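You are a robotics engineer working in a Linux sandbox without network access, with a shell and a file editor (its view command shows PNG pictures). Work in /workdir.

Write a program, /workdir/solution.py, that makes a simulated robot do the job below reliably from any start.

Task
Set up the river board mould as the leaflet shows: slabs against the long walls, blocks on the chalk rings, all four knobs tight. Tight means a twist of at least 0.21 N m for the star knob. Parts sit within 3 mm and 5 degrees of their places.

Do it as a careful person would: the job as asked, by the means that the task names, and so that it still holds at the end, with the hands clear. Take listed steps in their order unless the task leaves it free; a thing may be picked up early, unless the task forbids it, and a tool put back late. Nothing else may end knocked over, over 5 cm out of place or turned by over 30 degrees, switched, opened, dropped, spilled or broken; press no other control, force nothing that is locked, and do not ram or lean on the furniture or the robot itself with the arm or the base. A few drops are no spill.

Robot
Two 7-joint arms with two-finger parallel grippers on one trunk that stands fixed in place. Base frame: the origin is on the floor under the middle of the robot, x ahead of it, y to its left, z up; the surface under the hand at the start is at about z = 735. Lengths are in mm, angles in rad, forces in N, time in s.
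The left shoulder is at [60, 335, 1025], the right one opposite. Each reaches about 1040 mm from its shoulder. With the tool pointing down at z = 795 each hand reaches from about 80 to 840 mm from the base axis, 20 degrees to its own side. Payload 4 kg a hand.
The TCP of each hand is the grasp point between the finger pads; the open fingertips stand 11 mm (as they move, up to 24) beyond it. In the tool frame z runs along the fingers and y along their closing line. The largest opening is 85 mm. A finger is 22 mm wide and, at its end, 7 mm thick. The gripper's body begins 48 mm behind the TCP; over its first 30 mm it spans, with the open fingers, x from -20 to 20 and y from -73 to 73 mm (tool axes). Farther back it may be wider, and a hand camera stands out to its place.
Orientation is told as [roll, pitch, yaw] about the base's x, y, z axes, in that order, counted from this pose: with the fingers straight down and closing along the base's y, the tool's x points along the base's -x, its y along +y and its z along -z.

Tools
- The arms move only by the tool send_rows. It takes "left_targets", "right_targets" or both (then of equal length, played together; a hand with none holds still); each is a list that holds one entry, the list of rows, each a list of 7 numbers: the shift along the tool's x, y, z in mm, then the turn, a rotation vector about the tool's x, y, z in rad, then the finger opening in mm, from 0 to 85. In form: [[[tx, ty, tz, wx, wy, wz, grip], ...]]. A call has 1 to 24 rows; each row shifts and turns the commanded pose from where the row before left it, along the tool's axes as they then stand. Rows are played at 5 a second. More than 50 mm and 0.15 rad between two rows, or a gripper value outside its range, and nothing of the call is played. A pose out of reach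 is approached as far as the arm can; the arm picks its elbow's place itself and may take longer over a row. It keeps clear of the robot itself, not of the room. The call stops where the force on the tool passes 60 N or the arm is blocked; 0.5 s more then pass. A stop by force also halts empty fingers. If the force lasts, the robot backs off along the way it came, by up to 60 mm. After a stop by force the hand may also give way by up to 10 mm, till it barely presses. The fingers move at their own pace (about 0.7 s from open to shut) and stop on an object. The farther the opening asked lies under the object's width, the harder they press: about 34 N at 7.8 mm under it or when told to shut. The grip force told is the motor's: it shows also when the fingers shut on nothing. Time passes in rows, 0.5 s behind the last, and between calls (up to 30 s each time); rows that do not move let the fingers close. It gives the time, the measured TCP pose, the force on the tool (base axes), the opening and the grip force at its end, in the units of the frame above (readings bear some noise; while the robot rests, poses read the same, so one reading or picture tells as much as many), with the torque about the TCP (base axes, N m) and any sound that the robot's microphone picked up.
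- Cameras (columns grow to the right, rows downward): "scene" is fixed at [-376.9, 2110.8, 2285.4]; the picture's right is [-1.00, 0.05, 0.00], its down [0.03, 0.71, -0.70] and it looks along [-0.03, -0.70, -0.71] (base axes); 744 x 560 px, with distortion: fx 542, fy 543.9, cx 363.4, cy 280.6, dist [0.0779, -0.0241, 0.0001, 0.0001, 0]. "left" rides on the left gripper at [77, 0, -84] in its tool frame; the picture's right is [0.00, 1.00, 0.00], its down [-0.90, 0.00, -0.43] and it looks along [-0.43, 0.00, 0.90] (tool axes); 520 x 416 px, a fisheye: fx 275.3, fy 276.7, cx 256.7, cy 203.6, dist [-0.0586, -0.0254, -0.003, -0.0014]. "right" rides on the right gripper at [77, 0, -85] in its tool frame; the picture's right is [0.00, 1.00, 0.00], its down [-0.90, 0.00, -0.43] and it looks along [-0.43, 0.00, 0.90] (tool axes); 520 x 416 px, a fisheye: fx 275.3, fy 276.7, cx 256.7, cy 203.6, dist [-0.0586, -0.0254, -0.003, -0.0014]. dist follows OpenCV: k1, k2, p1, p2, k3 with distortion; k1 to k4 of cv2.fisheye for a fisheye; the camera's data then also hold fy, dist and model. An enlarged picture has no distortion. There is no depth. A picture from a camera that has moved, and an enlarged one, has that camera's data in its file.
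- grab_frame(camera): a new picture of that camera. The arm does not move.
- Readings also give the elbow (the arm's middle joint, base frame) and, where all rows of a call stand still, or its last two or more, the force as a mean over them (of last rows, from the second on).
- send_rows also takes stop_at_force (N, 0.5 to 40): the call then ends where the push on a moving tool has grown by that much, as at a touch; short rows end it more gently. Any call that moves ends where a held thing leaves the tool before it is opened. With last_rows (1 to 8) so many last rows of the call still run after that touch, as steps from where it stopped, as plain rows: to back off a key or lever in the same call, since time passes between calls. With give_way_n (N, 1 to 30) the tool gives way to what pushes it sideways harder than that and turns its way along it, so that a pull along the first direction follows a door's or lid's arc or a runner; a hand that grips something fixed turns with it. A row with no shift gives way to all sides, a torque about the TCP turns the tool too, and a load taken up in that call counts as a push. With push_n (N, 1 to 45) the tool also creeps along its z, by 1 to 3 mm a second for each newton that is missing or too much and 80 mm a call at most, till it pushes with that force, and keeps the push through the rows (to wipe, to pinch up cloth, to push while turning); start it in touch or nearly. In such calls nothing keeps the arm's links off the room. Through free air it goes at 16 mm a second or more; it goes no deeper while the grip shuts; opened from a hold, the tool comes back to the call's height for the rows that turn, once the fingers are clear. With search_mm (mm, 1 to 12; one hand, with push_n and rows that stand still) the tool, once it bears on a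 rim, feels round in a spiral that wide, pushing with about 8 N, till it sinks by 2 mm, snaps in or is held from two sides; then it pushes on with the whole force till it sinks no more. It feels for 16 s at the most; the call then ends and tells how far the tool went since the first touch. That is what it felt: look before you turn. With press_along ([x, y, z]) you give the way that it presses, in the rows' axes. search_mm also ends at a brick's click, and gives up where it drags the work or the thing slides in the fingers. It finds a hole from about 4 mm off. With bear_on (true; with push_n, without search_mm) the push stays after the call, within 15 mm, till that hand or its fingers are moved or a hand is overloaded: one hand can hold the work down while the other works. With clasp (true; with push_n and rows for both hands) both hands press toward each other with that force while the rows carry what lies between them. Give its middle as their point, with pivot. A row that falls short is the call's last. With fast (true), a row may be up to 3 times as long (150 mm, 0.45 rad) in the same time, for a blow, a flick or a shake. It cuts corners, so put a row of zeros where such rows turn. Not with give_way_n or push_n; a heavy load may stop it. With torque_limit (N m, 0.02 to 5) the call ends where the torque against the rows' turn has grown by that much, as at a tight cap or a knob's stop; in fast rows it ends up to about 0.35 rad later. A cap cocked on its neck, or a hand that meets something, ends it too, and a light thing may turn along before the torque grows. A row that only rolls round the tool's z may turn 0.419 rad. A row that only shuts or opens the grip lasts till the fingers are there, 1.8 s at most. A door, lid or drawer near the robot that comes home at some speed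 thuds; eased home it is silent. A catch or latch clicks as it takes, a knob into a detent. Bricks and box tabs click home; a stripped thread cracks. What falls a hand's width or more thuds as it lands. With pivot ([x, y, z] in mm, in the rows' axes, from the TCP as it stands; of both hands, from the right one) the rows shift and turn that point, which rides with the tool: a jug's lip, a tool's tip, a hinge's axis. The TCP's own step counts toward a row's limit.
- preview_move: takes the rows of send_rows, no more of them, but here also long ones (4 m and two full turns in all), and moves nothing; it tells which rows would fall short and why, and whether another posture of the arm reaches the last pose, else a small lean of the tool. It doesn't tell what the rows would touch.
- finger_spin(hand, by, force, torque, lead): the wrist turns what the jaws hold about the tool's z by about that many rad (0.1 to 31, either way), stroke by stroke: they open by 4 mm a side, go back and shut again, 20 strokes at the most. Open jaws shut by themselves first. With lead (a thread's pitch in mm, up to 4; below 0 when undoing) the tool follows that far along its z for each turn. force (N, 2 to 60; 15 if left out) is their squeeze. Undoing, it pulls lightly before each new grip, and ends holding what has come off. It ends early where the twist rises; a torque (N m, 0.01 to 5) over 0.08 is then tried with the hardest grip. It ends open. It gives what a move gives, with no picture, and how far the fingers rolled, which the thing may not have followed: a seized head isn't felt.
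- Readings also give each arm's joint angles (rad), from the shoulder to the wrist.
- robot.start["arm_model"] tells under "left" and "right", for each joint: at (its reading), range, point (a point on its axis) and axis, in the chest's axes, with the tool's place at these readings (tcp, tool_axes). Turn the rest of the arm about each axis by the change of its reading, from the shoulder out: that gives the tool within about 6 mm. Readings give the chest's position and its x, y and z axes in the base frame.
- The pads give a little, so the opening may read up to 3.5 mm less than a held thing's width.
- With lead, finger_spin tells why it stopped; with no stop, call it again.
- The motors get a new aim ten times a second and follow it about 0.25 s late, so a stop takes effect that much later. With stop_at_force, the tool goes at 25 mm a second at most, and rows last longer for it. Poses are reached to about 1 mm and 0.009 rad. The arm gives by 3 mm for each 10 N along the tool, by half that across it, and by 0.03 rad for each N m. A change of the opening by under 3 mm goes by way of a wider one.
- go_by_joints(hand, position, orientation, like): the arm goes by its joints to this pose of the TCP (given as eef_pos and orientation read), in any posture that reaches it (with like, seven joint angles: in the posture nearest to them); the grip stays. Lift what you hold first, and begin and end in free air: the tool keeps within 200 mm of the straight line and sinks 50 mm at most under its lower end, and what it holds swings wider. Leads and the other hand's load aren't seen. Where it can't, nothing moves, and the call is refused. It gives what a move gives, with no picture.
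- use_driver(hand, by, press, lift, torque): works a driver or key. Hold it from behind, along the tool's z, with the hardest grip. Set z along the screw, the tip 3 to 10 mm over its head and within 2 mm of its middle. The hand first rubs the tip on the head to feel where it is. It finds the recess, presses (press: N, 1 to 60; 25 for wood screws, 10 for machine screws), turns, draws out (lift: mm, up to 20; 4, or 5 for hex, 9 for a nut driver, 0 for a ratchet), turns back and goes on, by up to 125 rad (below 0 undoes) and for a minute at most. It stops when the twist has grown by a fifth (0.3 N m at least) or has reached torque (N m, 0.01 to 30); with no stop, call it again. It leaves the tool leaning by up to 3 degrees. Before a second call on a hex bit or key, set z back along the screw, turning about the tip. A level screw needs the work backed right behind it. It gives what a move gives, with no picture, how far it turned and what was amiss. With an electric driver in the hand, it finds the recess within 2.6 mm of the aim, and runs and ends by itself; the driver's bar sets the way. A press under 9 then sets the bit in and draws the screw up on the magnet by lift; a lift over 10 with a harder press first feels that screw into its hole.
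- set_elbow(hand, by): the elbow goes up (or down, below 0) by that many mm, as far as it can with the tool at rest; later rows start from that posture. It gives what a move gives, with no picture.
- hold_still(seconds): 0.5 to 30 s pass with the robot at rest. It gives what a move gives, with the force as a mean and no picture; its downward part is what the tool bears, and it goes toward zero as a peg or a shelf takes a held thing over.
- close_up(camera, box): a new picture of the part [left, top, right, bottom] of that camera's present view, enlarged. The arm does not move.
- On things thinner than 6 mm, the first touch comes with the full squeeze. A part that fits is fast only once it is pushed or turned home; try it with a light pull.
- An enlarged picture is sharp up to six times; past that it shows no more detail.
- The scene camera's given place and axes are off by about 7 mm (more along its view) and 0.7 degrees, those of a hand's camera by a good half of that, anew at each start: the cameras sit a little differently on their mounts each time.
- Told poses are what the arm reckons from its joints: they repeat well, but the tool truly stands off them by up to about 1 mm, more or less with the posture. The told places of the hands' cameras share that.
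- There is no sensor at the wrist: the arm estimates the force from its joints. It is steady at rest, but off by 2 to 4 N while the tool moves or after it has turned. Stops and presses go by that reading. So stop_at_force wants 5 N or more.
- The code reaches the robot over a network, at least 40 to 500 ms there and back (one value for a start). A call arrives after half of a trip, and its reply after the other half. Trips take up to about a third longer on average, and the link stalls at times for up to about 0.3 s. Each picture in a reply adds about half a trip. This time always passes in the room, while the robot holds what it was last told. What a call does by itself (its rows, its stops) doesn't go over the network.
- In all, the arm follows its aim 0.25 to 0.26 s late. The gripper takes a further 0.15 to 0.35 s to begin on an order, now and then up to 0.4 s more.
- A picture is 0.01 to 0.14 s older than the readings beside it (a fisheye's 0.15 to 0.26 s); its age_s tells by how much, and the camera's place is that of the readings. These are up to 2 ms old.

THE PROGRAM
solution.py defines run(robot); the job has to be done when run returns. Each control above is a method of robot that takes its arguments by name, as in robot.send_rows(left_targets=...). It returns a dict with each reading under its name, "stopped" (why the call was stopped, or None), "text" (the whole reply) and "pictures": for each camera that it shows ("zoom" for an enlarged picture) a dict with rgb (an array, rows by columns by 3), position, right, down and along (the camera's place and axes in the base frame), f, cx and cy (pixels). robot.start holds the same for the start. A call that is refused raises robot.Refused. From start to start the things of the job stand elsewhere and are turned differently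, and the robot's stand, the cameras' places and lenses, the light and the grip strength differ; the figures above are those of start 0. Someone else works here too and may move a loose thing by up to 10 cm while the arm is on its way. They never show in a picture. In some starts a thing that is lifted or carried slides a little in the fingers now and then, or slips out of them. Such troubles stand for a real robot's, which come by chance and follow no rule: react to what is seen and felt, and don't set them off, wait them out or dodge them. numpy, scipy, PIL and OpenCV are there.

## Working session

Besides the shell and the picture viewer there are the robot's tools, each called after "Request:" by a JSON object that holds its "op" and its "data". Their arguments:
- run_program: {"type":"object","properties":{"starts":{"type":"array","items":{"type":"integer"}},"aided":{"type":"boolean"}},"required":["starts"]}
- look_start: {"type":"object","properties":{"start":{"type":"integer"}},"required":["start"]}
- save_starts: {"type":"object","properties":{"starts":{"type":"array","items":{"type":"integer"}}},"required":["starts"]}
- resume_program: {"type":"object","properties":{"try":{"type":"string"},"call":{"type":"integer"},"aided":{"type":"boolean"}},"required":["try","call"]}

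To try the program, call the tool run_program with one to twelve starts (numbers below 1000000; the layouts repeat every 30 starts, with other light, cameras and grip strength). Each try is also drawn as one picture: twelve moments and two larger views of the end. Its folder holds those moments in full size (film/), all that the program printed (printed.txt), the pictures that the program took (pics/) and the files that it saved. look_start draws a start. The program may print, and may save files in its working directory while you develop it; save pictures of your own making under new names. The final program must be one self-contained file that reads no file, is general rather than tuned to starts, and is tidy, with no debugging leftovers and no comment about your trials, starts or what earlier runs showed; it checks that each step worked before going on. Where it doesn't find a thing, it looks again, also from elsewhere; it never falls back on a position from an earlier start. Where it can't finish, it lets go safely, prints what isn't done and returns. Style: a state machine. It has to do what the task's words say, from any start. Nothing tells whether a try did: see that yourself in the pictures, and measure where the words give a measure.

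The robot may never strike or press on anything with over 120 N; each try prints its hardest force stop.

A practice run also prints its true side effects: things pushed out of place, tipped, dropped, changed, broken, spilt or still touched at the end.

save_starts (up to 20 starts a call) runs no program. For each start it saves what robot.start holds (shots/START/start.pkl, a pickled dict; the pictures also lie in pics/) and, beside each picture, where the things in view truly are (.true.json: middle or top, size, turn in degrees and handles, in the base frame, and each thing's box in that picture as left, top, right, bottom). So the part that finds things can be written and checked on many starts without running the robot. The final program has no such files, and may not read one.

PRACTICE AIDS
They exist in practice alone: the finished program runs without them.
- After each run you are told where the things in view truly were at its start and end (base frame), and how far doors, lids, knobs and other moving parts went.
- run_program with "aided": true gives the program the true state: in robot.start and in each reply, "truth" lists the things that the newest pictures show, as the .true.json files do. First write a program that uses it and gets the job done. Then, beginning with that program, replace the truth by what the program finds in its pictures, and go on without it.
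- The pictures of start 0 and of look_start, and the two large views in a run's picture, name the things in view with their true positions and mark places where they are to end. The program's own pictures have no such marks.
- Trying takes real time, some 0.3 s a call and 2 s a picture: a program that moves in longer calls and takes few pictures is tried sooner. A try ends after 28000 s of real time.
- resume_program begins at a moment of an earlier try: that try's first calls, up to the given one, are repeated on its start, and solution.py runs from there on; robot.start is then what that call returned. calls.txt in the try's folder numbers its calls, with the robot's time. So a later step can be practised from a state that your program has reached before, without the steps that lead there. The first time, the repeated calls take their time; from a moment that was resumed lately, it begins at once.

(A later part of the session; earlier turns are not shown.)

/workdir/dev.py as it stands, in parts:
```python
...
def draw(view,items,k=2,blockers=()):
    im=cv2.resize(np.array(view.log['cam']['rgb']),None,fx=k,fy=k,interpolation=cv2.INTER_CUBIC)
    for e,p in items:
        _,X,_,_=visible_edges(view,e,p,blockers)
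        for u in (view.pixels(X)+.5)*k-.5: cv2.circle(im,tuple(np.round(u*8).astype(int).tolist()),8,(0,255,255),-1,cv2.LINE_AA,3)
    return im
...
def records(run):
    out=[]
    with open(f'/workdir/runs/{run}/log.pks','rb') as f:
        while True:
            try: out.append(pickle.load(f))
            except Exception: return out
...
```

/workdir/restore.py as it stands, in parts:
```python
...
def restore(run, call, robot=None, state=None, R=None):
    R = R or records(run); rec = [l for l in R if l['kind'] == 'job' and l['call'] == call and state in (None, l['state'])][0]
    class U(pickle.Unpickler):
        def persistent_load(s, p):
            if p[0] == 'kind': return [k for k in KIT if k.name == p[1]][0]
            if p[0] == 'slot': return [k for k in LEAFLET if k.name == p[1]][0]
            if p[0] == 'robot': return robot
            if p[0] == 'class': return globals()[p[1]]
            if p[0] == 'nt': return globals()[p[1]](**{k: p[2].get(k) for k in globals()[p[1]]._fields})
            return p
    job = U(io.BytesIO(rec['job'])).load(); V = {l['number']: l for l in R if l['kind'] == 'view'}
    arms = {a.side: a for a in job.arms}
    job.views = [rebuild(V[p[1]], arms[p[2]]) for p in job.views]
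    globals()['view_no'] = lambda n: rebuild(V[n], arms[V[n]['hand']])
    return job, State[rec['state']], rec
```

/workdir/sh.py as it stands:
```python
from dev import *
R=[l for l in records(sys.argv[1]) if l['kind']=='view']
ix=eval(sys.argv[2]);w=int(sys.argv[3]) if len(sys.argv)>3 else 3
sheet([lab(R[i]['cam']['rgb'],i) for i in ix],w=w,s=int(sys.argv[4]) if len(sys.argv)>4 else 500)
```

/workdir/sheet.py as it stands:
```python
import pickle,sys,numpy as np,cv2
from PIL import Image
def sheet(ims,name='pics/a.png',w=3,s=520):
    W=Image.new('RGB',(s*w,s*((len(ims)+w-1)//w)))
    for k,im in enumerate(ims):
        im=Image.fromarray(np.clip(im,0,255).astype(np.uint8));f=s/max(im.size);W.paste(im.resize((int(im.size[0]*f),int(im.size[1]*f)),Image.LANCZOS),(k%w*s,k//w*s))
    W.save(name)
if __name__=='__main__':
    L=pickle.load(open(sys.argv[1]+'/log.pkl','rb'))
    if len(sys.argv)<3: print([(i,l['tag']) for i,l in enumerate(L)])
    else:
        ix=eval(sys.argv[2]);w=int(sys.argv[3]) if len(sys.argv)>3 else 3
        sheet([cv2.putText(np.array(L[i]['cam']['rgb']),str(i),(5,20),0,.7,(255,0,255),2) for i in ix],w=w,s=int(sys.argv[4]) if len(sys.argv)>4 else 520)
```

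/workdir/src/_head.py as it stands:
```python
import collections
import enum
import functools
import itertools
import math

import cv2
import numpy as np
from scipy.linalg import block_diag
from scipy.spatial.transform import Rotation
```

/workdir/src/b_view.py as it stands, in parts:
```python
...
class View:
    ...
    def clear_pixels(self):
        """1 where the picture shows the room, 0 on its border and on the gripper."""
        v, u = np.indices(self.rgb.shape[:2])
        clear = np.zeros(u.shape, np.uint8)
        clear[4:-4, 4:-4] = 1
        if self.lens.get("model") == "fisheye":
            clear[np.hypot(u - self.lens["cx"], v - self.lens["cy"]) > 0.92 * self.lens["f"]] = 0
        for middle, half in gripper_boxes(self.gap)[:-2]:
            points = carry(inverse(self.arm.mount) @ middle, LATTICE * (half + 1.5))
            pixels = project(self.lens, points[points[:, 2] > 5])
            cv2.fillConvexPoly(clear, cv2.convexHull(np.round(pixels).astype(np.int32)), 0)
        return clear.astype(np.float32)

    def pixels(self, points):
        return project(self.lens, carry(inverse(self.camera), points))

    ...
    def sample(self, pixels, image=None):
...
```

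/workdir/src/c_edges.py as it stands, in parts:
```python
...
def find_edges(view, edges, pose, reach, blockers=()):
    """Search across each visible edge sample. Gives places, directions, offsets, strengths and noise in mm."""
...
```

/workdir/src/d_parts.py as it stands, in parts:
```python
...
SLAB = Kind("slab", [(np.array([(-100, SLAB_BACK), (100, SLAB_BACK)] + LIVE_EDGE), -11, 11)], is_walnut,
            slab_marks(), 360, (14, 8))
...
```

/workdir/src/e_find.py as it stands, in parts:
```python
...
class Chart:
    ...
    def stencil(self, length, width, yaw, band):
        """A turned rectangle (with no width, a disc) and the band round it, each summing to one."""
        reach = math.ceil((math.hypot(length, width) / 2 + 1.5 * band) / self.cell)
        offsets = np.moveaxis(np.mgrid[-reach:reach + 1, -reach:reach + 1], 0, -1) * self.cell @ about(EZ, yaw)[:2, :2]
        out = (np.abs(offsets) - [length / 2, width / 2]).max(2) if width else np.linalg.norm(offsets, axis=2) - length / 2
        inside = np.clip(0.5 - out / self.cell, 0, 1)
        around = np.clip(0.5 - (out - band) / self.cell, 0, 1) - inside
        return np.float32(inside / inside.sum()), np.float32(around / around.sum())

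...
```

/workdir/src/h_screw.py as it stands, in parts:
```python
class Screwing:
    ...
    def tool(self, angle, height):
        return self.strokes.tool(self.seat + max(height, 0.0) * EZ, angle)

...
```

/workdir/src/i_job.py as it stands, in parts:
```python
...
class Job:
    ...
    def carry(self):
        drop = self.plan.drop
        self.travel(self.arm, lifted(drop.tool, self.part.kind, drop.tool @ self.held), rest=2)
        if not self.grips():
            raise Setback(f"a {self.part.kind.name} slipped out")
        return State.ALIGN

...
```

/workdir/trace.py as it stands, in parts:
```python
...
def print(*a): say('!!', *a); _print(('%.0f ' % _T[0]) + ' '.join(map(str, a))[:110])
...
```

Request:
{"op": "run_program", "data": {"starts": [5,0]}}

```text
start 5: the program ran to its end; ended at 807 s after 544 calls; force stops 0; side effects: rm end1 is still touched; picture: runs/015_start5/film.png
truly, at the start (base frame, mm): long mould wall middle [490.0, 175.0, 773.0], turned -180.0 degrees; short mould wall middle [389.0, 273.0, 773.0], turned 0.0 degrees; live-edge walnut slab middle [510.0, -232.0, 764.0], turned 0.0 degrees; clamp bar middle [510.0, 325.0, 758.0], turned 0.0 degrees; long mould wall middle [490.0, 225.0, 773.0], turned -180.0 degrees; short mould wall middle [551.0, 273.0, 773.0], turned 0.0 degrees; live-edge walnut slab middle [510.0, -312.0, 764.0], turned 0.0 degrees; clamp bar middle [510.0, -381.0, 758.0], turned 0.0 degrees; hold-down block middle [411.0, 130.0, 762.0], turned -32.0 degrees; hold-down block middle [386.0, 25.0, 762.0], turned -11.0 degrees; hold-down block middle [396.0, -87.0, 762.0], turned 69.0 degrees; hold-down block middle [386.0, -152.0, 762.0], turned 127.0 degrees; round spirit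 level middle [355.0, -276.0, 760.0], turned 63.0 degrees; star knob middle [315.0, 139.0, 763.0], turned 76.0 degrees; star knob middle [338.0, 29.0, 763.0], turned -90.0 degrees; star knob middle [307.0, -36.0, 763.0], turned 102.0 degrees
truly, at the end (base frame, mm): long mould wall middle [595.0, -4.0, 789.0], turned -90.0 degrees; short mould wall middle [389.0, 273.0, 773.0], turned 0.0 degrees; live-edge walnut slab middle [510.0, -232.0, 764.0], turned 0.0 degrees; clamp bar middle [510.0, 325.0, 758.0], turned 0.0 degrees; long mould wall middle [460.0, -6.0, 789.0], turned -88.0 degrees; short mould wall middle [478.0, 473.0, 984.0], turned -90.0 degrees; live-edge walnut slab middle [510.0, -312.0, 764.0], turned 0.0 degrees; clamp bar middle [510.0, -381.0, 758.0], turned 0.0 degrees; hold-down block middle [411.0, 130.0, 762.0], turned -32.0 degrees; hold-down block middle [386.0, 25.0, 762.0], turned -11.0 degrees; hold-down block middle [396.0, -87.0, 762.0], turned 69.0 degrees; hold-down block middle [386.0, -152.0, 762.0], turned 127.0 degrees; round spirit level middle [355.0, -276.0, 760.0], turned 63.0 degrees; star knob middle [315.0, 139.0, 763.0], turned 76.0 degrees; star knob middle [338.0, 29.0, 763.0], turned -90.0 degrees; star knob middle [307.0, -36.0, 763.0], turned 102.0 degrees
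207 ALIGN: the short wall could not be lined up
221 INSERT: the short wall did not go down
234 INSERT: the short wall did not go down
246 ALIGN: the short wall could not be lined up
286 INSERT: the short wall did not go down
297 ALIGN: the short wall could not be lined up
309 ALIGN: the short wall could not be lined up
323 INSERT: the short wall did not go down
334 INSERT: the short wall did not go down
348 INSERT: the short wall did not go down
362 INSERT: the short wall did not go down
403 INSERT: the short wall did not go down
445 INSERT: the short wall did not go down
456 ALIGN: the short wall could not be lined up
470 INSERT: the short wall did not go down
508 INSERT: the short wall did not go down
520 INSERT: the short wall did not go down
538 INSERT: the short wall did not go down
582 INSERT: the short wall did not go down
594 INSERT: the short wall did not go down
606 INSERT: the short wall did not go down
649 INSERT: the short wall did not go down
661 INSERT: the short wall did not go down
673 INSERT: the short wall did not go down
711 INSERT: the short wall did not go down
724 INSERT: the short wall did not go down
734 INSERT: the short wall did not go down
776 INSERT: the short wall did not go down
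788 INSERT: the short wall did not go down
802 INSERT: the short wall did not go down
807 Not done: right short wall, left short wall, near slab, far slab, near right block, near left block, far right
real 767 cpu 39 calls 544 pics 151

start 0: the program ran to its end; ended at 1009 s after 435 calls; force stops 0; side effects: none; picture: runs/015_start0/film.png
truly, at the start (base frame, mm): long mould wall middle [540.0, 125.0, 773.0], turned -180.0 degrees; short mould wall middle [439.0, 223.0, 773.0], turned 0.0 degrees; live-edge walnut slab middle [560.0, -282.0, 764.0], turned 0.0 degrees; clamp bar middle [560.0, 275.0, 758.0], turned 0.0 degrees; long mould wall middle [540.0, 175.0, 773.0], turned -180.0 degrees; short mould wall middle [589.0, 218.0, 773.0], turned 12.0 degrees; live-edge walnut slab middle [560.0, -362.0, 764.0], turned 0.0 degrees; clamp bar middle [560.0, -431.0, 758.0], turned 0.0 degrees; hold-down block middle [450.0, 50.0, 762.0], turned -90.0 degrees; hold-down block middle [446.0, 6.0, 762.0], turned 48.0 degrees; hold-down block middle [450.0, -66.0, 762.0], turned -90.0 degrees; hold-down block middle [450.0, -124.0, 762.0], turned -90.0 degrees; round spirit level middle [341.0, 135.0, 751.0], turned -90.0 degrees; star knob middle [371.0, 50.0, 763.0], turned 37.0 degrees; star knob middle [388.0, -21.0, 763.0], turned -90.0 degrees; star knob middle [408.0, -139.0, 763.0], turned 176.0 degrees
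truly, at the end (base frame, mm): long mould wall middle [512.0, -56.0, 789.0], turned -90.0 degrees; short mould wall middle [581.0, -163.0, 789.0], turned -180.0 degrees; live-edge walnut slab middle [544.0, -56.0, 780.0], turned -90.0 degrees; clamp bar middle [560.0, 275.0, 758.0], turned 0.0 degrees; long mould wall middle [649.0, -55.0, 789.0], turned 90.0 degrees; short mould wall middle [579.0, 53.0, 789.0], turned 0.0 degrees; live-edge walnut slab middle [617.0, -55.0, 780.0], turned 90.0 degrees; clamp bar middle [560.0, -431.0, 758.0], turned 0.0 degrees; hold-down block middle [450.0, 50.0, 762.0], turned -90.0 degrees; hold-down block middle [446.0, 6.0, 762.0], turned 48.0 degrees; hold-down block middle [450.0, -66.0, 762.0], turned -90.0 degrees; hold-down block middle [450.0, -124.0, 762.0], turned -90.0 degrees; round spirit level middle [341.0, 135.0, 751.0], turned -90.0 degrees; star knob middle [371.0, 50.0, 763.0], turned 37.0 degrees; star knob middle [388.0, -21.0, 763.0], turned -90.0 degrees; star knob middle [408.0, -139.0, 763.0], turned 176.0 degrees
253 ALIGN: the short wall could not be lined up
264 INSERT: the short wall did not go down
278 INSERT: the short wall did not go down
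293 INSERT: the short wall did not go down
307 INSERT: the short wall did not go down
322 INSERT: the short wall did not go down
336 INSERT: the short wall did not go down
1008 Not done: far slab, near right block, near left block, far right block, far left block, right clamp bar, left 
real 791 cpu 96 calls 435 pics 140
```

```bash
cd /workdir; cat > lg.py <<'E'
import sys,re
run,a,b=sys.argv[1],int(sys.argv[2]),int(sys.argv[3]);mode=sys.argv[4] if len(sys.argv)>4 else ''
n=0
for l in open(f'/workdir/runs/{run}/out.txt'):
    m=re.match(r'( #|== \w+ #)(\d+)',l)
    if m: n=int(m.group(2))
    if a<=n<=b:
        if l.startswith('   cpu') and float(l.split()[1])<2: continue
        if mode=='s' and l.startswith((' #',' view')): continue
        if mode!='q': l=re.sub(r' q \[.*?\]','',l)
        if mode!='m': l=re.sub(r' M \[.*?\]','',l)
        print(re.sub(r' +',' ',l.rstrip())[:260])
E
python lg.py 015_start5 38 112
```

```text
 #38 72.4 go<travel r [359.3, -223.3, 969.2] [-0.002, -0.003, 1.569] F [3.3, 1.1, 0.2] gap 85.2 0.0
 view 20 look_from<look_from_station r fisheye
 #40 74.8 go<travel r [559.5, -323.8, 968.8] [0.0, -0.002, 1.569] F [4.5, 3.3, 2.2] gap 85.2 0.0
 view 21 look_from<look_from_station r fisheye
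 #42 80.3 go<travel r [559.0, -354.0, 969.2] [0.002, 0.0, -1.573] F [3.1, 2.3, -0.3] gap 85.2 0.0
 #43 81.1 go<travel r [559.0, -353.9, 969.5] [0.002, 0.0, -1.574] F [3.1, 2.3, -0.1] gap 85.2 0.0
 view 22 look_from<look_from_station r fisheye
 #45 83.5 go<travel r [379.1, -403.4, 968.8] [0.002, 0.0, -1.574] F [2.5, 2.6, -0.5] gap 85.2 0.0
 view 23 look_from<look_from_station r fisheye
 plate [529.6 -4.13 769. ] yaw 0.2 up [ 0. -0.01 100. ]
 part long wall [489.15 176.39 772.99] yaw 180.0 up [ -0. 0. 100.] 0.65
 part long wall [489.35 226.55 772.99] yaw 179.9 up [ -0. 0. 100.] 0.65
 part short wall [387.61 274.92 772.99] yaw 0.3 up [ 0. 0. 100.] 0.80
 part short wall [551.54 273.98 772.99] yaw -0.3 up [ -0. -0. 100.] 0.70
 part slab [ 509.51 -231.68 763.98] yaw 0.2 up [ 0. 0. 100.] 0.74
 part slab [ 510.52 -312.17 763.98] yaw 0.3 up [ 0. 0. 100.] 0.71
 part block [386.33 26.19 761.98] yaw -2.0 up [ -0. 0. 100.] 0.65
 part block [395.81 -85.57 761.98] yaw -1.1 up [ 0. -0. 100.] 0.64
 part block [410.96 132.36 761.99] yaw -2.1 up [ -0. -0. 100.] 0.62
 part block [ 386.62 -151.41 761.98] yaw 0.8 up [ -0. 0. 100.] 0.58
 part clamp bar [ 510.48 -379.81 757.99] yaw -179.8 up [ 0. -0. 100.] 0.71
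 part clamp bar [510.88 326.71 757.99] yaw 179.6 up [ 0. -0. 100.] 0.69
 part knob [ 337.84 -102.62 762.74] yaw 59.5 up [ 0. -0. 100.] 0.69
 part knob [337.97 31.07 762.73] yaw 59.5 up [ -0. 0. 100.] 0.64
 part knob [315.22 140.67 762.73] yaw -12.2 up [ 0. 0. 100.] 0.63
 part knob [306.63 -35.71 762.74] yaw 13.5 up [ 0. 0. 100.] 0.59
 part spirit level [ 354.38 -274.78 760.23] yaw -1.1 up [ 0. -0. 100.] 0.63
 cpu 14.0
== CHOOSE #46 t 84
 plan long wall [489.35 226.55 772.99] yaw 179.9 up [ -0. 0. 100.] r0.65 left cost 1.1 hold [ 0. 0. 17.3] lean 0 open 16/32/28 near long wall
== APPROACH #46 t 84
 #47 99.7 go<travel r [479.1, -469.7, 999.1] [0.002, 0.0, -1.574] F [6.0, 2.3, 0.1] gap 85.2 0.1
 #48 104.9 go<travel l [489.7, 226.9, 835.2] [0.0, -0.003, 3.142] F [-1.6, -1.6, 2.2] gap 31.7 0.0
 view 24 look_at<relocate l fisheye
 plan long wall [490.1 226.35 772.99] yaw 179.8 up [ -0. -0. 100.] r0.85 left cost 0.6 hold [ 0. 0. 17.3] lean 0 open 16/32/28 near long wall
== GRASP #49 t 105
 #50 105.9 go<grasp l [490.8, 226.3, 835.6] [0.0, -0.002, 3.142] F [-0.7, -0.9, 2.6] gap 31.7 0.1
 #51 107.0 go<settle l [489.6, 226.0, 835.1] [0.002, 0.001, 3.135] F [-0.7, -0.4, 2.6] gap 31.7 0.0
 #52 108.0 go<settle l [490.2, 227.2, 836.1] [0.002, 0.001, 3.135] F [-0.6, -0.7, 2.1] gap 31.7 0.0
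 #53 109.0 go<settle l [489.6, 225.8, 836.0] [-0.004, 0.003, -3.14] F [-0.7, -0.5, 0.2] gap 31.7 0.1
 #54 111.8 grasp<<module> l [490.2, 225.4, 790.0] [-0.004, 0.002, -3.14] F [1.0, -0.3, 2.2] gap 31.7 0.1
 #55 113.2 grip<grasp l [490.0, 225.4, 790.1] [-0.004, 0.002, -3.142] F [0.9, 0.4, 1.6] gap 16.1 25.9
 #56 114.8 go<grasp l [490.0, 225.7, 820.3] [-0.004, 0.003, -3.14] F [0.5, -1.4, -1.9] gap 16.1 25.2
 long wall [-38.85 230.59 3.96] yaw 179.7 up [ -0. 0.01 100. ] r0.85 None | plate [529.6 -4.13 769. ] yaw 0.2 up [ 0
== CARRY #56 t 115
 #57 119.6 go<travel l [462.2, -5.2, 886.6] [-0.005, 0.002, -1.567] F [-0.1, 0.3, 1.8] gap 16.1 25.8
 long wall [-38.85 230.59 3.96] yaw 179.7 up [ -0. 0.01 100. ] r0.85 None | plate [529.6 -4.13 769. ] yaw 0.2 up [ 0
== ALIGN #57 t 120
 view 25 align<<module> l fisheye
 held shift [0.11 0.41 0.46] turn [ 0.69 0.36 -179.64] r0.73
 #59 125.3 go<align l [463.4, -5.1, 873.1] [0.003, 0.0, 1.583] F [-1.2, 0.4, 0.0] gap 16.1 25.5
 #60 126.0 go<align l [463.3, -5.2, 872.9] [0.004, 0.0, 1.575] F [-0.4, 0.4, 0.3] gap 16.1 25.8
 view 26 align<<module> l fisheye
 held shift [-2.09 -0.52 0.44] turn [ 2.62 0.35 -179.95] r0.76
 #62 131.7 go<align l [463.2, -2.4, 872.8] [0.0, 0.023, -1.585] F [0.8, 0.0, 0.6] gap 16.1 25.6
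 #63 132.5 go<align l [463.3, -2.4, 873.0] [0.0, 0.021, -1.585] F [0.8, 0.1, 0.3] gap 16.1 25.9
 view 27 align<<module> l fisheye
 held shift [ 2.12 0.21 -0.59] turn [ 0.17 0.41 -0.1 ] r0.72
 #65 133.9 go<align l [462.5, -4.1, 872.3] [0.0, 0.021, -1.569] F [0.7, -0.2, -0.9] gap 16.1 26.3
 view 28 align<<module> l fisheye
 held shift [-0.07 0.2 -0.28] turn [ 0.16 0.48 -0.05] r0.74
 #67 135.2 go<settle l [461.9, -4.1, 873.3] [0.007, 0.004, -1.569] F [1.0, 0.4, -0.6] gap 16.1 25.7
 long wall [-67.71 -0.1 85.98] yaw -89.8 up [ 0.57 -1.49 99.99] r0.74 None | plate [530.51 -3.95 769. ] yaw -0.3 up [
== INSERT #67 t 135
 #68 139.4 sink<insert l [463.0, -4.3, 805.8] [0.007, 0.004, -1.569] F [-0.6, -0.2, 6.1] gap 16.1 25.5
 long wall [-67.71 -0.1 85.98] yaw -89.8 up [ 0.57 -1.49 99.99] r0.74 None | plate [530.51 -3.95 769. ] yaw -0.3 up [
== RELEASE #68 t 139
 #69 141.5 grip<release l [462.9, -4.3, 805.8] [0.007, 0.0, -1.571] F [-0.1, -0.8, 2.6] gap 28.3 0.1
 #70 143.7 go<rise l [463.1, -3.7, 874.5] [0.007, 0.0, -1.571] F [0.3, -1.4, -0.3] gap 28.3 0.1
 long wall [-67.08 -0.6 19.47] yaw -89.8 up [ -0.15 0.2 100. ] r0.74 None | plate [530.51 -3.95 769. ] yaw -0.3 up [
== CHECK #70 t 144
 view 29 look_at<check l fisheye
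 long wall [-67.2 -0.51 19.41] yaw -89.8 up [ 0.11 -0.22 100. ] r0.77 near long wall | plate [530.51 -3.95 769. ] yaw -0.3 up [
== CHOOSE #71 t 144
 plan long wall [489.15 176.39 772.99] yaw 180.0 up [ -0. 0. 100.] r0.65 left cost 1.0 hold [ 0. 0. 17.3] lean 0 open 16/32/28 far long wall
== APPROACH #71 t 144
 #72 148.7 go<travel l [490.3, 176.2, 835.2] [0.003, 0.004, 3.14] F [-1.3, -1.8, -0.3] gap 32.4 0.0
 view 30 look_at<relocate l fisheye
 plan long wall [489.9 176.28 772.98] yaw 179.8 up [ -0. -0. 100.] r0.83 left cost 0.7 hold [ 0. 0. 17.3] lean 0 open 16/32/28 far long wall
== GRASP #73 t 149
 #74 149.8 go<grasp l [490.4, 176.1, 835.4] [0.003, 0.004, 3.14] F [-0.7, -1.6, -0.7] gap 32.4 0.0
 #75 150.8 go<settle l [490.3, 176.1, 835.3] [0.003, 0.004, 3.14] F [-0.7, -1.7, -0.5] gap 32.4 0.1
 #76 151.8 go<settle l [490.8, 176.5, 836.5] [0.0, -0.005, 3.131] F [-0.8, -1.9, 0.6] gap 32.4 0.1
 #77 152.8 go<settle l [489.6, 176.7, 835.4] [0.0, -0.005, 3.14] F [-0.2, -1.2, 0.7] gap 32.4 0.0
 #78 155.6 grasp<<module> l [489.3, 176.7, 789.6] [0.0, -0.005, 3.14] F [0.3, -0.3, -0.4] gap 32.4 0.1
 #79 156.8 grip<grasp l [489.5, 176.6, 789.9] [-0.009, -0.001, 3.138] F [-0.8, 0.1, -1.5] gap 16.1 25.7
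 #80 158.4 go<grasp l [489.3, 175.7, 820.2] [-0.009, -0.001, 3.14] F [-1.0, 1.5, -1.3] gap 16.1 26.1
 long wall [-41.66 179.99 3.96] yaw -179.9 up [ -0. 0.01 100. ] r0.83 None | plate [530.51 -3.95 769. ] yaw -0.3 up [
== CARRY #80 t 158
 #81 163.2 go<travel l [598.3, -4.5, 886.3] [-0.006, -0.004, 1.572] F [0.2, 1.5, -2.4] gap 16.1 25.2
 long wall [-41.66 179.99 3.96] yaw -179.9 up [ -0. 0.01 100. ] r0.83 None | plate [530.51 -3.95 769. ] yaw -0.3 up [
== ALIGN #81 t 163
 view 31 align<<module> l fisheye
 held shift [-0.52 -0.11 -0.04] turn [ 0.66 -0.08 -179.71] r0.75
 #83 168.9 go<align l [597.6, -2.4, 873.2] [-0.002, 0.009, -1.573] F [0.7, 1.0, -1.4] gap 16.1 25.6
 #84 169.7 go<align l [597.8, -2.4, 872.6] [-0.002, 0.009, -1.564] F [0.3, 1.1, -1.4] gap 16.1 26.1
 view 32 align<<module> l fisheye
 held shift [ 1.95 -0.13 -0.04] turn [-0.06 0.25 0.15] r0.76
 #86 171.1 go<align l [597.7, -4.6, 873.0] [-0.002, 0.009, -1.564] F [1.1, 2.7, -0.2] gap 16.1 25.8
 view 33 align<<module> l fisheye
 held shift [-0.41 0.18 -0.14] turn [ 0.14 -0.09 -0. ] r0.77
 #88 172.4 go<settle l [597.9, -5.7, 873.3] [0.005, 0.005, -1.573] F [0.2, 0.4, -2.6] gap 16.1 25.7
 #89 173.4 go<settle l [598.6, -4.8, 872.5] [-0.006, 0.0, -1.573] F [-0.6, 2.1, -3.0] gap 16.1 26.1
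 #90 174.4 go<settle l [597.4, -4.9, 873.9] [0.004, 0.005, -1.567] F [-0.4, 1.4, -3.9] gap 16.1 26.2
 long wall [67.68 0.59 86.94] yaw 90.4 up [ 0.26 -0.42 100. ] r0.77 None | plate [529.92 -3.51 769. ] yaw -0.4 up [
== INSERT #90 t 174
 #91 178.6 sink<insert l [598.4, -4.9, 805.6] [0.002, 0.0, -1.567] F [0.2, -1.3, 3.7] gap 16.1 26.2
 long wall [67.68 0.59 86.94] yaw 90.4 up [ 0.26 -0.42 100. ] r0.77 None | plate [529.92 -3.51 769. ] yaw -0.4 up [
== RELEASE #91 t 179
 #92 179.9 grip<release l [597.8, -4.4, 803.9] [0.005, 0.009, -1.566] F [-1.2, 0.6, 2.0] gap 28.3 0.1
 #93 182.1 go<rise l [597.7, -4.6, 874.8] [0.005, 0.007, -1.566] F [0.1, -0.6, 4.0] gap 28.3 0.2
 long wall [68.46 0.13 19.53] yaw 90.2 up [ -0.15 0.48 100. ] r0.77 None | plate [529.92 -3.51 769. ] yaw -0.4 up [
== CHECK #93 t 182
 view 34 look_at<check l fisheye
 long wall [68.08 -1.67 19.21] yaw 90.5 up [ 0.13 -0.05 100. ] r0.71 far long wall | plate [529.92 -3.51 769. ] yaw -0.4 up [
== CHOOSE #94 t 182
 plan short wall [551.54 273.98 772.99] yaw -0.3 up [ -0. -0. 100.] r0.70 left cost 1.0 hold [ 0. 0. 17.3] lean 0 open 12/28/24 left short wall
== APPROACH #94 t 182
 #95 187.3 go<travel l [550.4, 274.5, 836.7] [-0.002, 0.004, 3.137] F [0.1, -2.4, 3.9] gap 28.3 0.1
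 view 35 look_at<relocate l fisheye
 plan short wall [550.75 274.35 772.99] yaw -0.2 up [ -0. -0. 100.] r0.86 left cost 0.6 hold [ 0. 0. 17.3] lean 0 open 12/28/24 left short wall
== GRASP #96 t 187
 #97 188.6 go<grasp l [549.5, 274.8, 836.6] [-0.002, 0.005, 3.137] F [0.3, -1.6, 3.3] gap 28.3 0.0
 #98 189.6 go<settle l [551.0, 274.9, 836.2] [0.0, -0.001, 3.142] F [-1.3, -0.6, 3.1] gap 28.3 0.0
 #99 190.6 go<settle l [550.4, 273.8, 836.3] [0.0, -0.001, 3.142] F [0.2, -0.4, 2.6] gap 28.3 0.0
 #100 191.6 go<settle l [550.5, 273.8, 836.4] [0.0, -0.002, 3.133] F [0.0, -0.1, 1.9] gap 28.3 0.0
 #101 194.4 grasp<<module> l [550.6, 275.2, 789.6] [0.0, -0.004, 3.133] F [0.0, -0.9, 1.9] gap 28.3 0.0
 #102 195.6 grip<grasp l [551.5, 274.7, 790.7] [0.0, -0.004, 3.133] F [0.6, -1.2, 2.1] gap 12.0 25.5
 #103 197.2 go<grasp l [551.3, 274.8, 820.5] [0.0, -0.002, 3.133] F [-0.2, -2.0, 0.0] gap 12.0 25.9
 short wall [ 18.78 278. 3.95] yaw 0.2 up [ -0. 0.01 100. ] r0.86 None | plate [529.92 -3.51 769. ] yaw -0.4 up [
== CARRY #103 t 197
 #104 200.6 go<travel l [529.8, 103.5, 887.3] [0.002, -0.002, 3.126] F [-1.2, -0.1, 0.8] gap 12.0 25.6
 short wall [ 18.78 278. 3.95] yaw 0.2 up [ -0. 0.01 100. ] r0.86 None | plate [529.92 -3.51 769. ] yaw -0.4 up [
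== ALIGN #104 t 201
 view 36 align<<module> l fisheye
 held shift [-1.86 -0.37 2.33] turn [-0.22 -1.63 -0.16] r0.95
 #106 202.7 go<align l [530.6, 103.4, 854.5] [0.0, 0.028, 3.119] F [-1.4, 0.2, -0.6] gap 12.0 25.7
 view 37 align<<module> l fisheye
 held shift [-0.39 0.04 -1.35] turn [ 0.01 -0.66 0.25] r0.96
 #108 204.1 go<align l [530.2, 102.2, 853.9] [-0.005, 0.04, 3.128] F [0.1, -0.2, -0.3] gap 12.0 25.6
 view 38 align<<module> l fisheye
 held shift [-0.26 -0.01 -0.43] turn [-0. -1.14 0.07] r0.96
 #110 205.5 go<align l [529.6, 103.0, 852.7] [-0.002, 0.061, 3.134] F [-0.3, -1.0, 0.5] gap 12.0 25.3
 view 39 align<<module> l fisheye
 held shift [-0.11 -0.08 -1.3 ] turn [-0.04 -1.44 -0.03] r0.97
 #112 206.9 go<align l [529.7, 102.9, 851.7] [-0.004, 0.08, 3.135] F [0.2, -0.4, -0.1] gap 12.0 25.6
!! ALIGN: the short wall could not be lined up
 short wall [ -2.01 107.1 67.02] yaw -0.3 up [ 2.4 0.24 99.97] r0.97 None | plate [529.59 -3.63 769. ] yaw -0.2 up [
== RECOVER #112 t 207
```

```bash
cd /workdir; python sh.py 015_start5 "[24,25,26,35,36,39]" 3 560
```

```text
(no output)
```

View /workdir/pics/a.png

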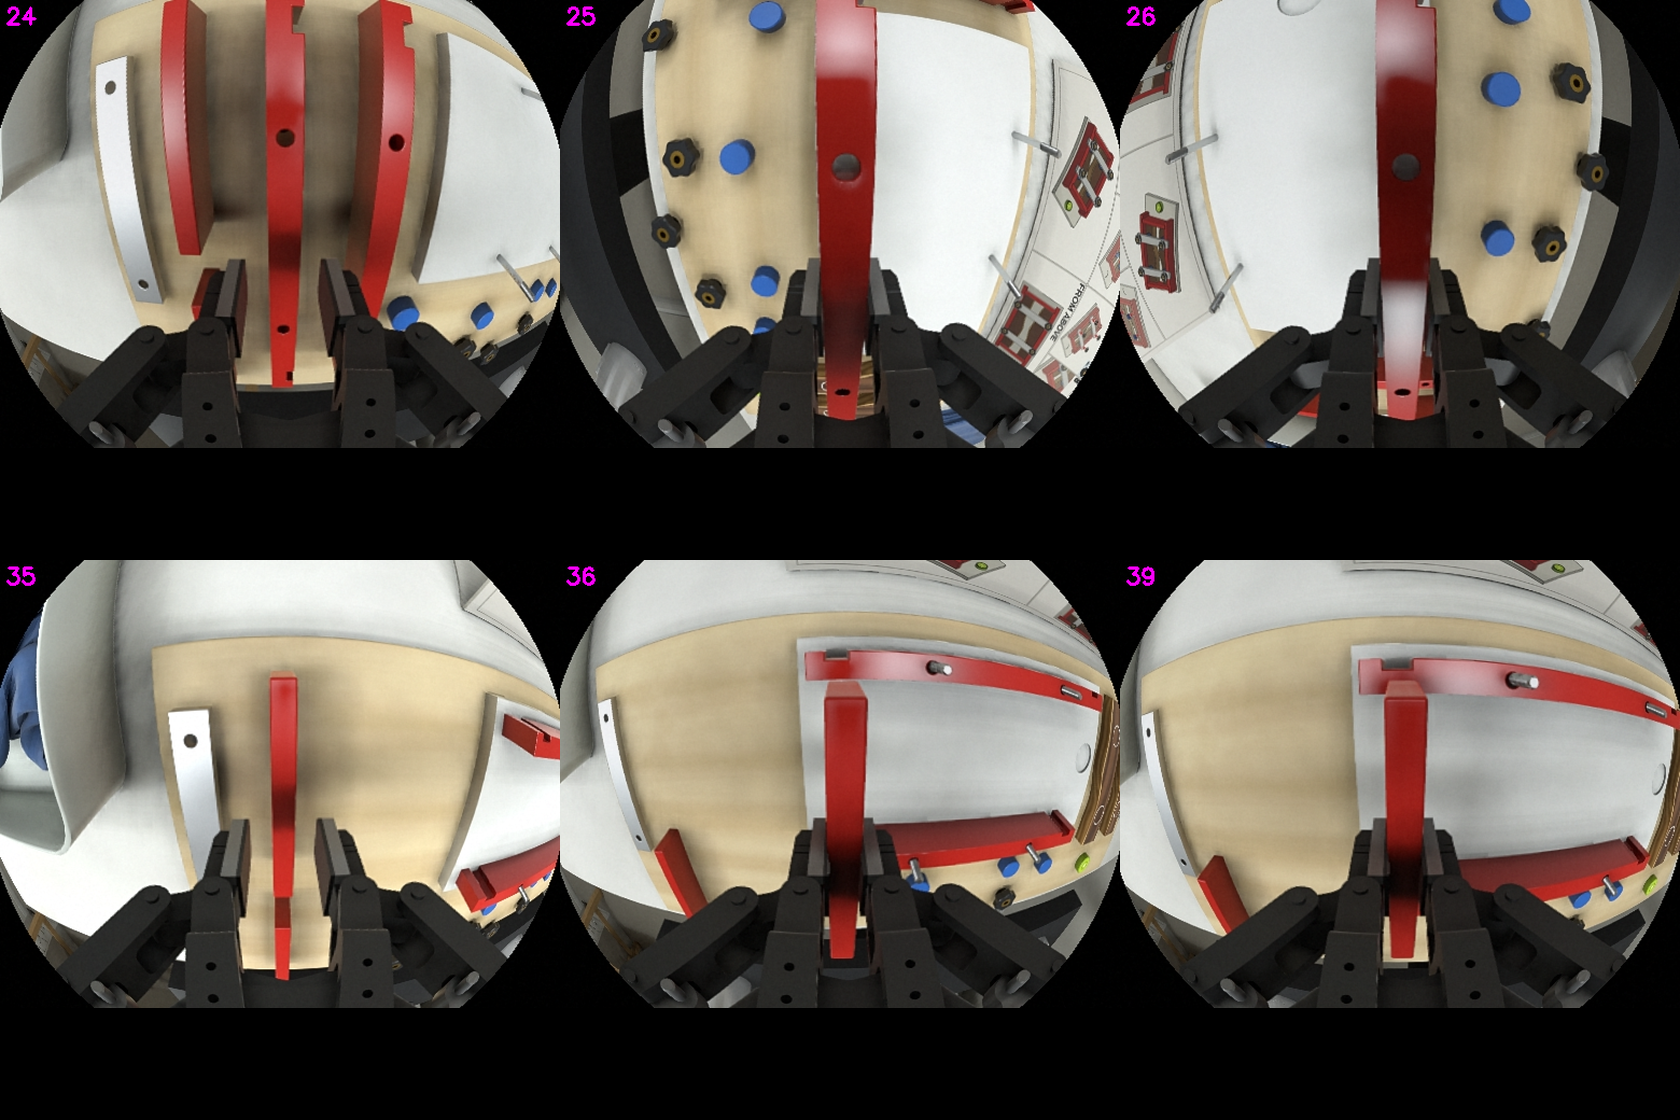

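```bash
cd /workdir; cat > t14.py <<'E'
from dev import *
run='015_start5';R=records(run)
ims=[]
for call,n in ((57,25),(104,36)):
    j,s,r=restore(run,call,state='ALIGN',R=R);v=view_no(n);k=j.part.kind
    P=j.arm.tool@j.held
    im=draw(v,[(k.edges,P)],3);m=cv2.resize(v.clear,None,fx=3,fy=3)[...,None];ims.append((im*(0.5+0.5*m)+60*(1-m))[:,450:1150])
    pts,ac,off,st,no,rows=find_edges(v,k.edges,P,2.0)
    for a in sorted(set(np.round(rows[:,0]/16))):
        w=np.round(rows[:,0]/16)==a
        print(a*16,[(tuple(q[1:3].round()),round(o,2),round(s_,1)) for q,o,s_ in zip(rows[w].tolist() and rows[w],off[w],st[w])][::4].__repr__().replace('np.float64','').replace('np.float32','').replace('(','').replace(')','')[:200])
cv2.imwrite('pics/a.png',np.hstack(ims)[...,::-1])
E
python t14.py
```

```text
Traceback (most recent call last):
  File "/workdir/t14.py", line 5, in <module>
    j,s,r=restore(run,call,state='ALIGN',R=R);v=view_no(n);k=j.part.kind
                                                ^^^^^^^
NameError: name 'view_no' is not defined
```

```bash
cd /workdir; sed -i "s/    globals()\['view_no'\] = lambda/    job.view_no = lambda/" restore.py; sed -i 's/v=view_no/v=j.view_no/' t14.py; python t14.py
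```

```text
-112.0 [4.0, -20.0, -0.89, 0.2]
-96.0 [-8.0, 20.0, -1.14, 1.0, 8.0, 20.0, 1.0, 1.0]
-80.0 [-8.0, 20.0, -0.78, 1.0, 8.0, 20.0, 0.73, 1.0]
-64.0 [-8.0, 20.0, -1.19, 1.0, 8.0, 20.0, 0.64, 1.0, 3.0, 20.0, 0.76, 1.0, -2.0, 20.0, -0.03, 1.0]
-48.0 [-8.0, 20.0, -1.12, 1.0, 8.0, 20.0, 0.44, 1.0, 1.0, 20.0, -0.3, 1.0, 4.0, 20.0, 0.49, 1.0, -2.0, 20.0, -0.51, 1.0]
-32.0 [-8.0, 20.0, -0.98, 1.0, 8.0, 20.0, 0.31, 1.0]
48.0 [-8.0, 20.0, -0.29, 1.0, 3.0, 20.0, -0.62, 1.0, -2.0, 20.0, -0.76, 1.0]
64.0 [-8.0, 20.0, -0.16, 1.0, 8.0, 20.0, 0.07, 1.0, 1.0, 20.0, -0.25, 1.0, -2.0, 20.0, -0.14, 1.0]
80.0 [-8.0, 20.0, 0.31, 1.0, 8.0, 20.0, -0.46, 1.0]
96.0 [-8.0, 20.0, 0.01, 1.0, 3.0, 20.0, -0.25, 0.2, 8.0, 20.0, 0.4, 1.0]
112.0 [-8.0, 20.0, 0.27, 0.6, 8.0, 20.0, 0.04, 0.3, 3.0, 20.0, -0.13, 0.2, 8.0, -18.0, 0.44, 0.1, 8.0, -2.0, 1.36, 1.0, 8.0, 14.0, 0.73, 0.0]
128.0 [-8.0, 20.0, 0.55, 1.0, 6.0, 20.0, 0.31, 0.4]
-64.0 [6.0, 20.0, 1.5, 1.0, -4.0, 20.0, 0.26, 1.0]
-48.0 [6.0, 20.0, 1.06, 1.0]
-32.0 [6.0, 20.0, 1.08, 1.0]
32.0 [-6.0, 20.0, -1.16, 1.0]
48.0 [-6.0, 20.0, -0.92, 1.0, 6.0, 20.0, 0.43, 1.0]
64.0 [-6.0, 20.0, -0.83, 1.0, 4.0, 20.0, -0.55, 1.0, -6.0, 2.0, -1.27, 1.0, -6.0, 18.0, -1.49, 1.0, 6.0, 10.0, -0.01, 1.0][ WARN:0@0.862] global loadsave.cpp:1063 imwrite_ Unsupported depth image for selected encoder is fallbacked to CV_8U.
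```

View /workdir/pics/a.png

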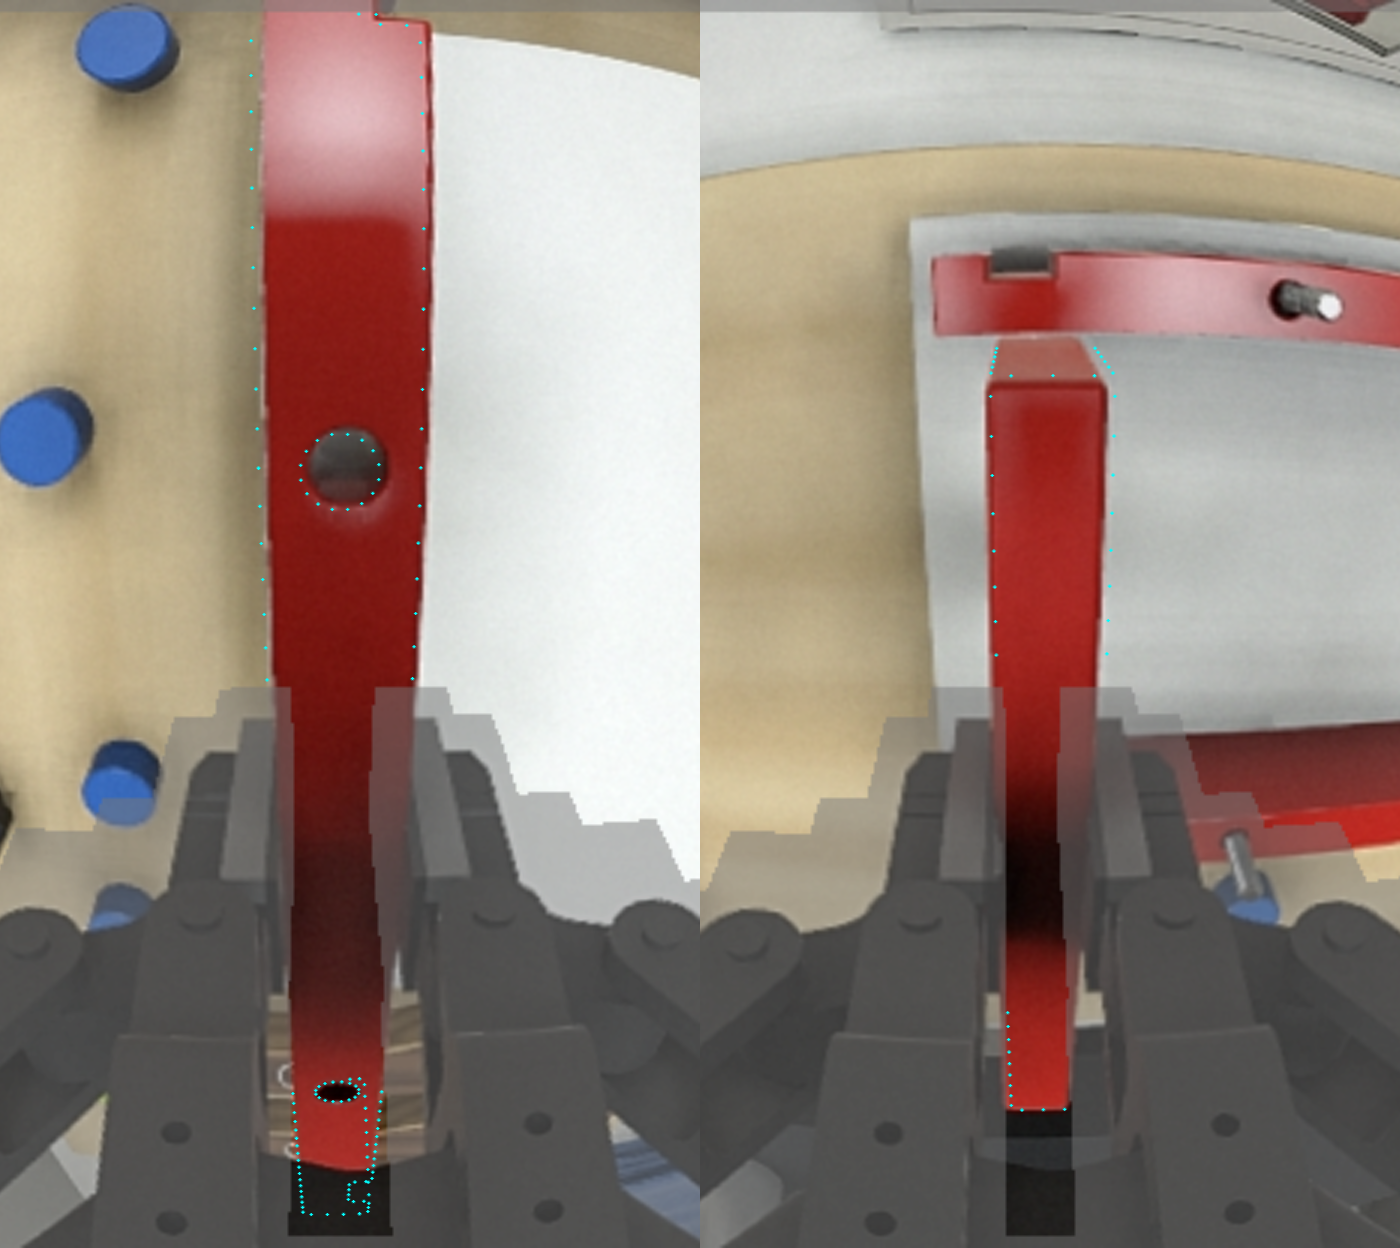

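```bash
cd /workdir; sed -i 's/gripper_boxes(self.gap)\[:-2\]/gripper_boxes(self.gap)[:-1]/' src/b_view.py; cat > t15.py <<'E'
from dev import *
def inhand(run):
    R=records(run);out=[];prev=None
    for l in R:
        if l['kind']=='job':
            if l['state']=='ALIGN' and prev==('GRASP','CARRY'): out.append((l['call'],l['views']))
            prev=((prev or (0,0))[1],l['state'])
    for call,n in out:
        j,s,r=restore(run,call,state='ALIGN',R=R);j.views=[];yield j,j.view_no(n)
if __name__=='__main__':
  for run in ('015_start5','015_start0'):
    for j,v in inhand(run):
        k=j.part.kind
        if k is SLAB: continue
        P=j.arm.tool@j.held;x=np.linspace(22,58,19);o=[]
        x=x*np.sign((v.eye-P[:3,3])@P[:3,0]);d=np.linspace(-3,3,121)
        for f in (lambda c:np.log(c+25),lambda c:c,lambda c:c**2.2):
            w=0
            for sg in(1,-1):
                X=np.stack(np.broadcast_arrays(x[:,None],sg*(k.width/2+d)[None],20.),-1)
                c=f(v.sample(v.pixels(carry(P,X))));g=np.linalg.norm(np.gradient(c,axis=1),axis=2);g=cv2.GaussianBlur(g,(0,0),3,sigmaY=.1)
                w=w+d[g.argmax(1)]
            o.append((round(w[:9].mean(),2),round(w[9:].mean(),2)))
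        print(run,v.number,k.name,np.array(o).ravel())
E
python t15.py
```

```text
015_start5 25 long wall [-0.49 -0.52  0.53 -0.24  0.79  0.04]
015_start5 31 long wall [-0.05 -0.31  0.58  0.01  0.94  0.23]
015_start5 36 short wall [-0.15 -0.47  0.13 -0.19  0.37  0.01]
015_start5 55 short wall [-0.09 -0.44  0.13 -0.19  0.73  0.03]
015_start5 78 short wall [ 0.38 -0.38  0.61 -0.11  0.87  0.1 ]
015_start5 84 short wall [-0.09 -0.35  0.68 -0.08  0.99  0.14]
015_start5 97 short wall [ 0.33 -0.42  0.59 -0.15  0.83  0.07]
015_start5 109 short wall [ 0.05 -0.31  0.22 -0.04  0.81  0.22]
015_start5 119 short wall [ 0.21 -0.52  0.54 -0.21  0.88 -0.04]
015_start5 131 short wall [ 0.38 -0.36  0.59 -0.1   0.87  0.11]
015_start5 142 short wall [ 0.43 -0.27  0.72 -0.    0.96  0.27]
015_start0 25 long wall [-0.12 -0.03  0.88  0.27  1.43  0.46]
015_start0 29 long wall [-0.5  -0.29 -0.23 -0.15  0.01 -0.01]
015_start0 33 short wall [-0.07 -0.47  0.62 -0.19  0.86  0.06]
015_start0 37 short wall [-1.03 -0.89 -0.61 -0.59  0.03 -0.21]
015_start0 59 short wall [0.18 0.29 0.92 0.71 1.26 1.05]
```

```bash
cd /workdir; grep -n "== " runs/015_start0/out.txt | awk '{printf "%s%s ", $2,$3} END {print ""}' | cut -c1-1800; grep -n "slab" runs/015_start0/out.txt | head -8 | cut -c1-100
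```

```text
FIND_PLATE#0 CALIBRATE#0 CHOOSE#46 APPROACH#46 GRASP#49 CARRY#53 ALIGN#54 INSERT#60 RELEASE#61 CHECK#63 CHOOSE#64 APPROACH#64 GRASP#66 CARRY#73 ALIGN#74 INSERT#80 RELEASE#81 CHECK#83 CHOOSE#84 APPROACH#84 GRASP#86 CARRY#93 ALIGN#94 INSERT#100 RELEASE#101 CHECK#103 CHOOSE#104 APPROACH#104 GRASP#108 CARRY#115 ALIGN#117 RECOVER#125 CARRY#126 ALIGN#127 INSERT#131 RECOVER#132 CARRY#133 ALIGN#134 INSERT#140 RECOVER#141 SET_DOWN#142 CARRY#142 ALIGN#143 INSERT#149 RECOVER#150 CARRY#151 ALIGN#152 INSERT#158 RECOVER#159 CARRY#160 ALIGN#161 INSERT#167 RECOVER#168 SET_DOWN#169 CARRY#169 ALIGN#170 INSERT#175 RECOVER#176 CARRY#177 ALIGN#178 INSERT#186 RELEASE#187 CHECK#189 CHOOSE#190 APPROACH#190 GRASP#192 CARRY#199 ALIGN#200 INSERT#204 RELEASE#205 CHECK#207 CHOOSE#208 APPROACH#208 GRASP#210 CARRY#217 ALIGN#218 INSERT#224 RELEASE#225 CHECK#227 CHOOSE#228 SLIDE#228 CHECK#237 CHOOSE#238 APPROACH#238 GRASP#240 CARRY#247 ALIGN#248 INSERT#254 RELEASE#255 CHECK#257 CHOOSE#258 SLIDE#258 CHECK#267 SEARCH#269 CHOOSE#275 SURVEY#275 CHOOSE#317 SURVEY#317 CHOOSE#356 SURVEY#356 CHOOSE#395 SURVEY#395 CHOOSE#434 FINISH#434 
59:   part slab [ 558.55 -283.69  764.  ] yaw -0.3 up [  0.   0. 100.] 0.68
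60:   part slab [ 560.36 -363.2   764.  ] yaw -0.3 up [ -0.  -0. 100.] 0.65
478:   plan slab [ 558.55 -283.69  764.  ] yaw -0.3 up [  0.   0. 100.] r0.68 right cost 0.7 hold [ 
483:   plan slab [ 560.2  -282.54  764.  ] yaw -0.3 up [ -0.  -0. 100.] r0.77 right cost 0.6 hold [ 
493:    slab [ -19.43 -227.78   -5.04] yaw 0.0 up [ -0.01  -0.02 100.  ] r0.77 None | plate [580.67 
497:    slab [ -19.43 -227.78   -5.04] yaw 0.0 up [ -0.01  -0.02 100.  ] r0.77 None | plate [580.67 
508:    slab [-20.67  -0.44  57.67] yaw -89.8 up [ -0.06   0.75 100.  ] r0.84 None | plate [580.61 -
512:    slab [-20.67  -0.44  57.67] yaw -89.8 up [ -0.06   0.75 100.  ] r0.84 None | plate [580.61 -
```

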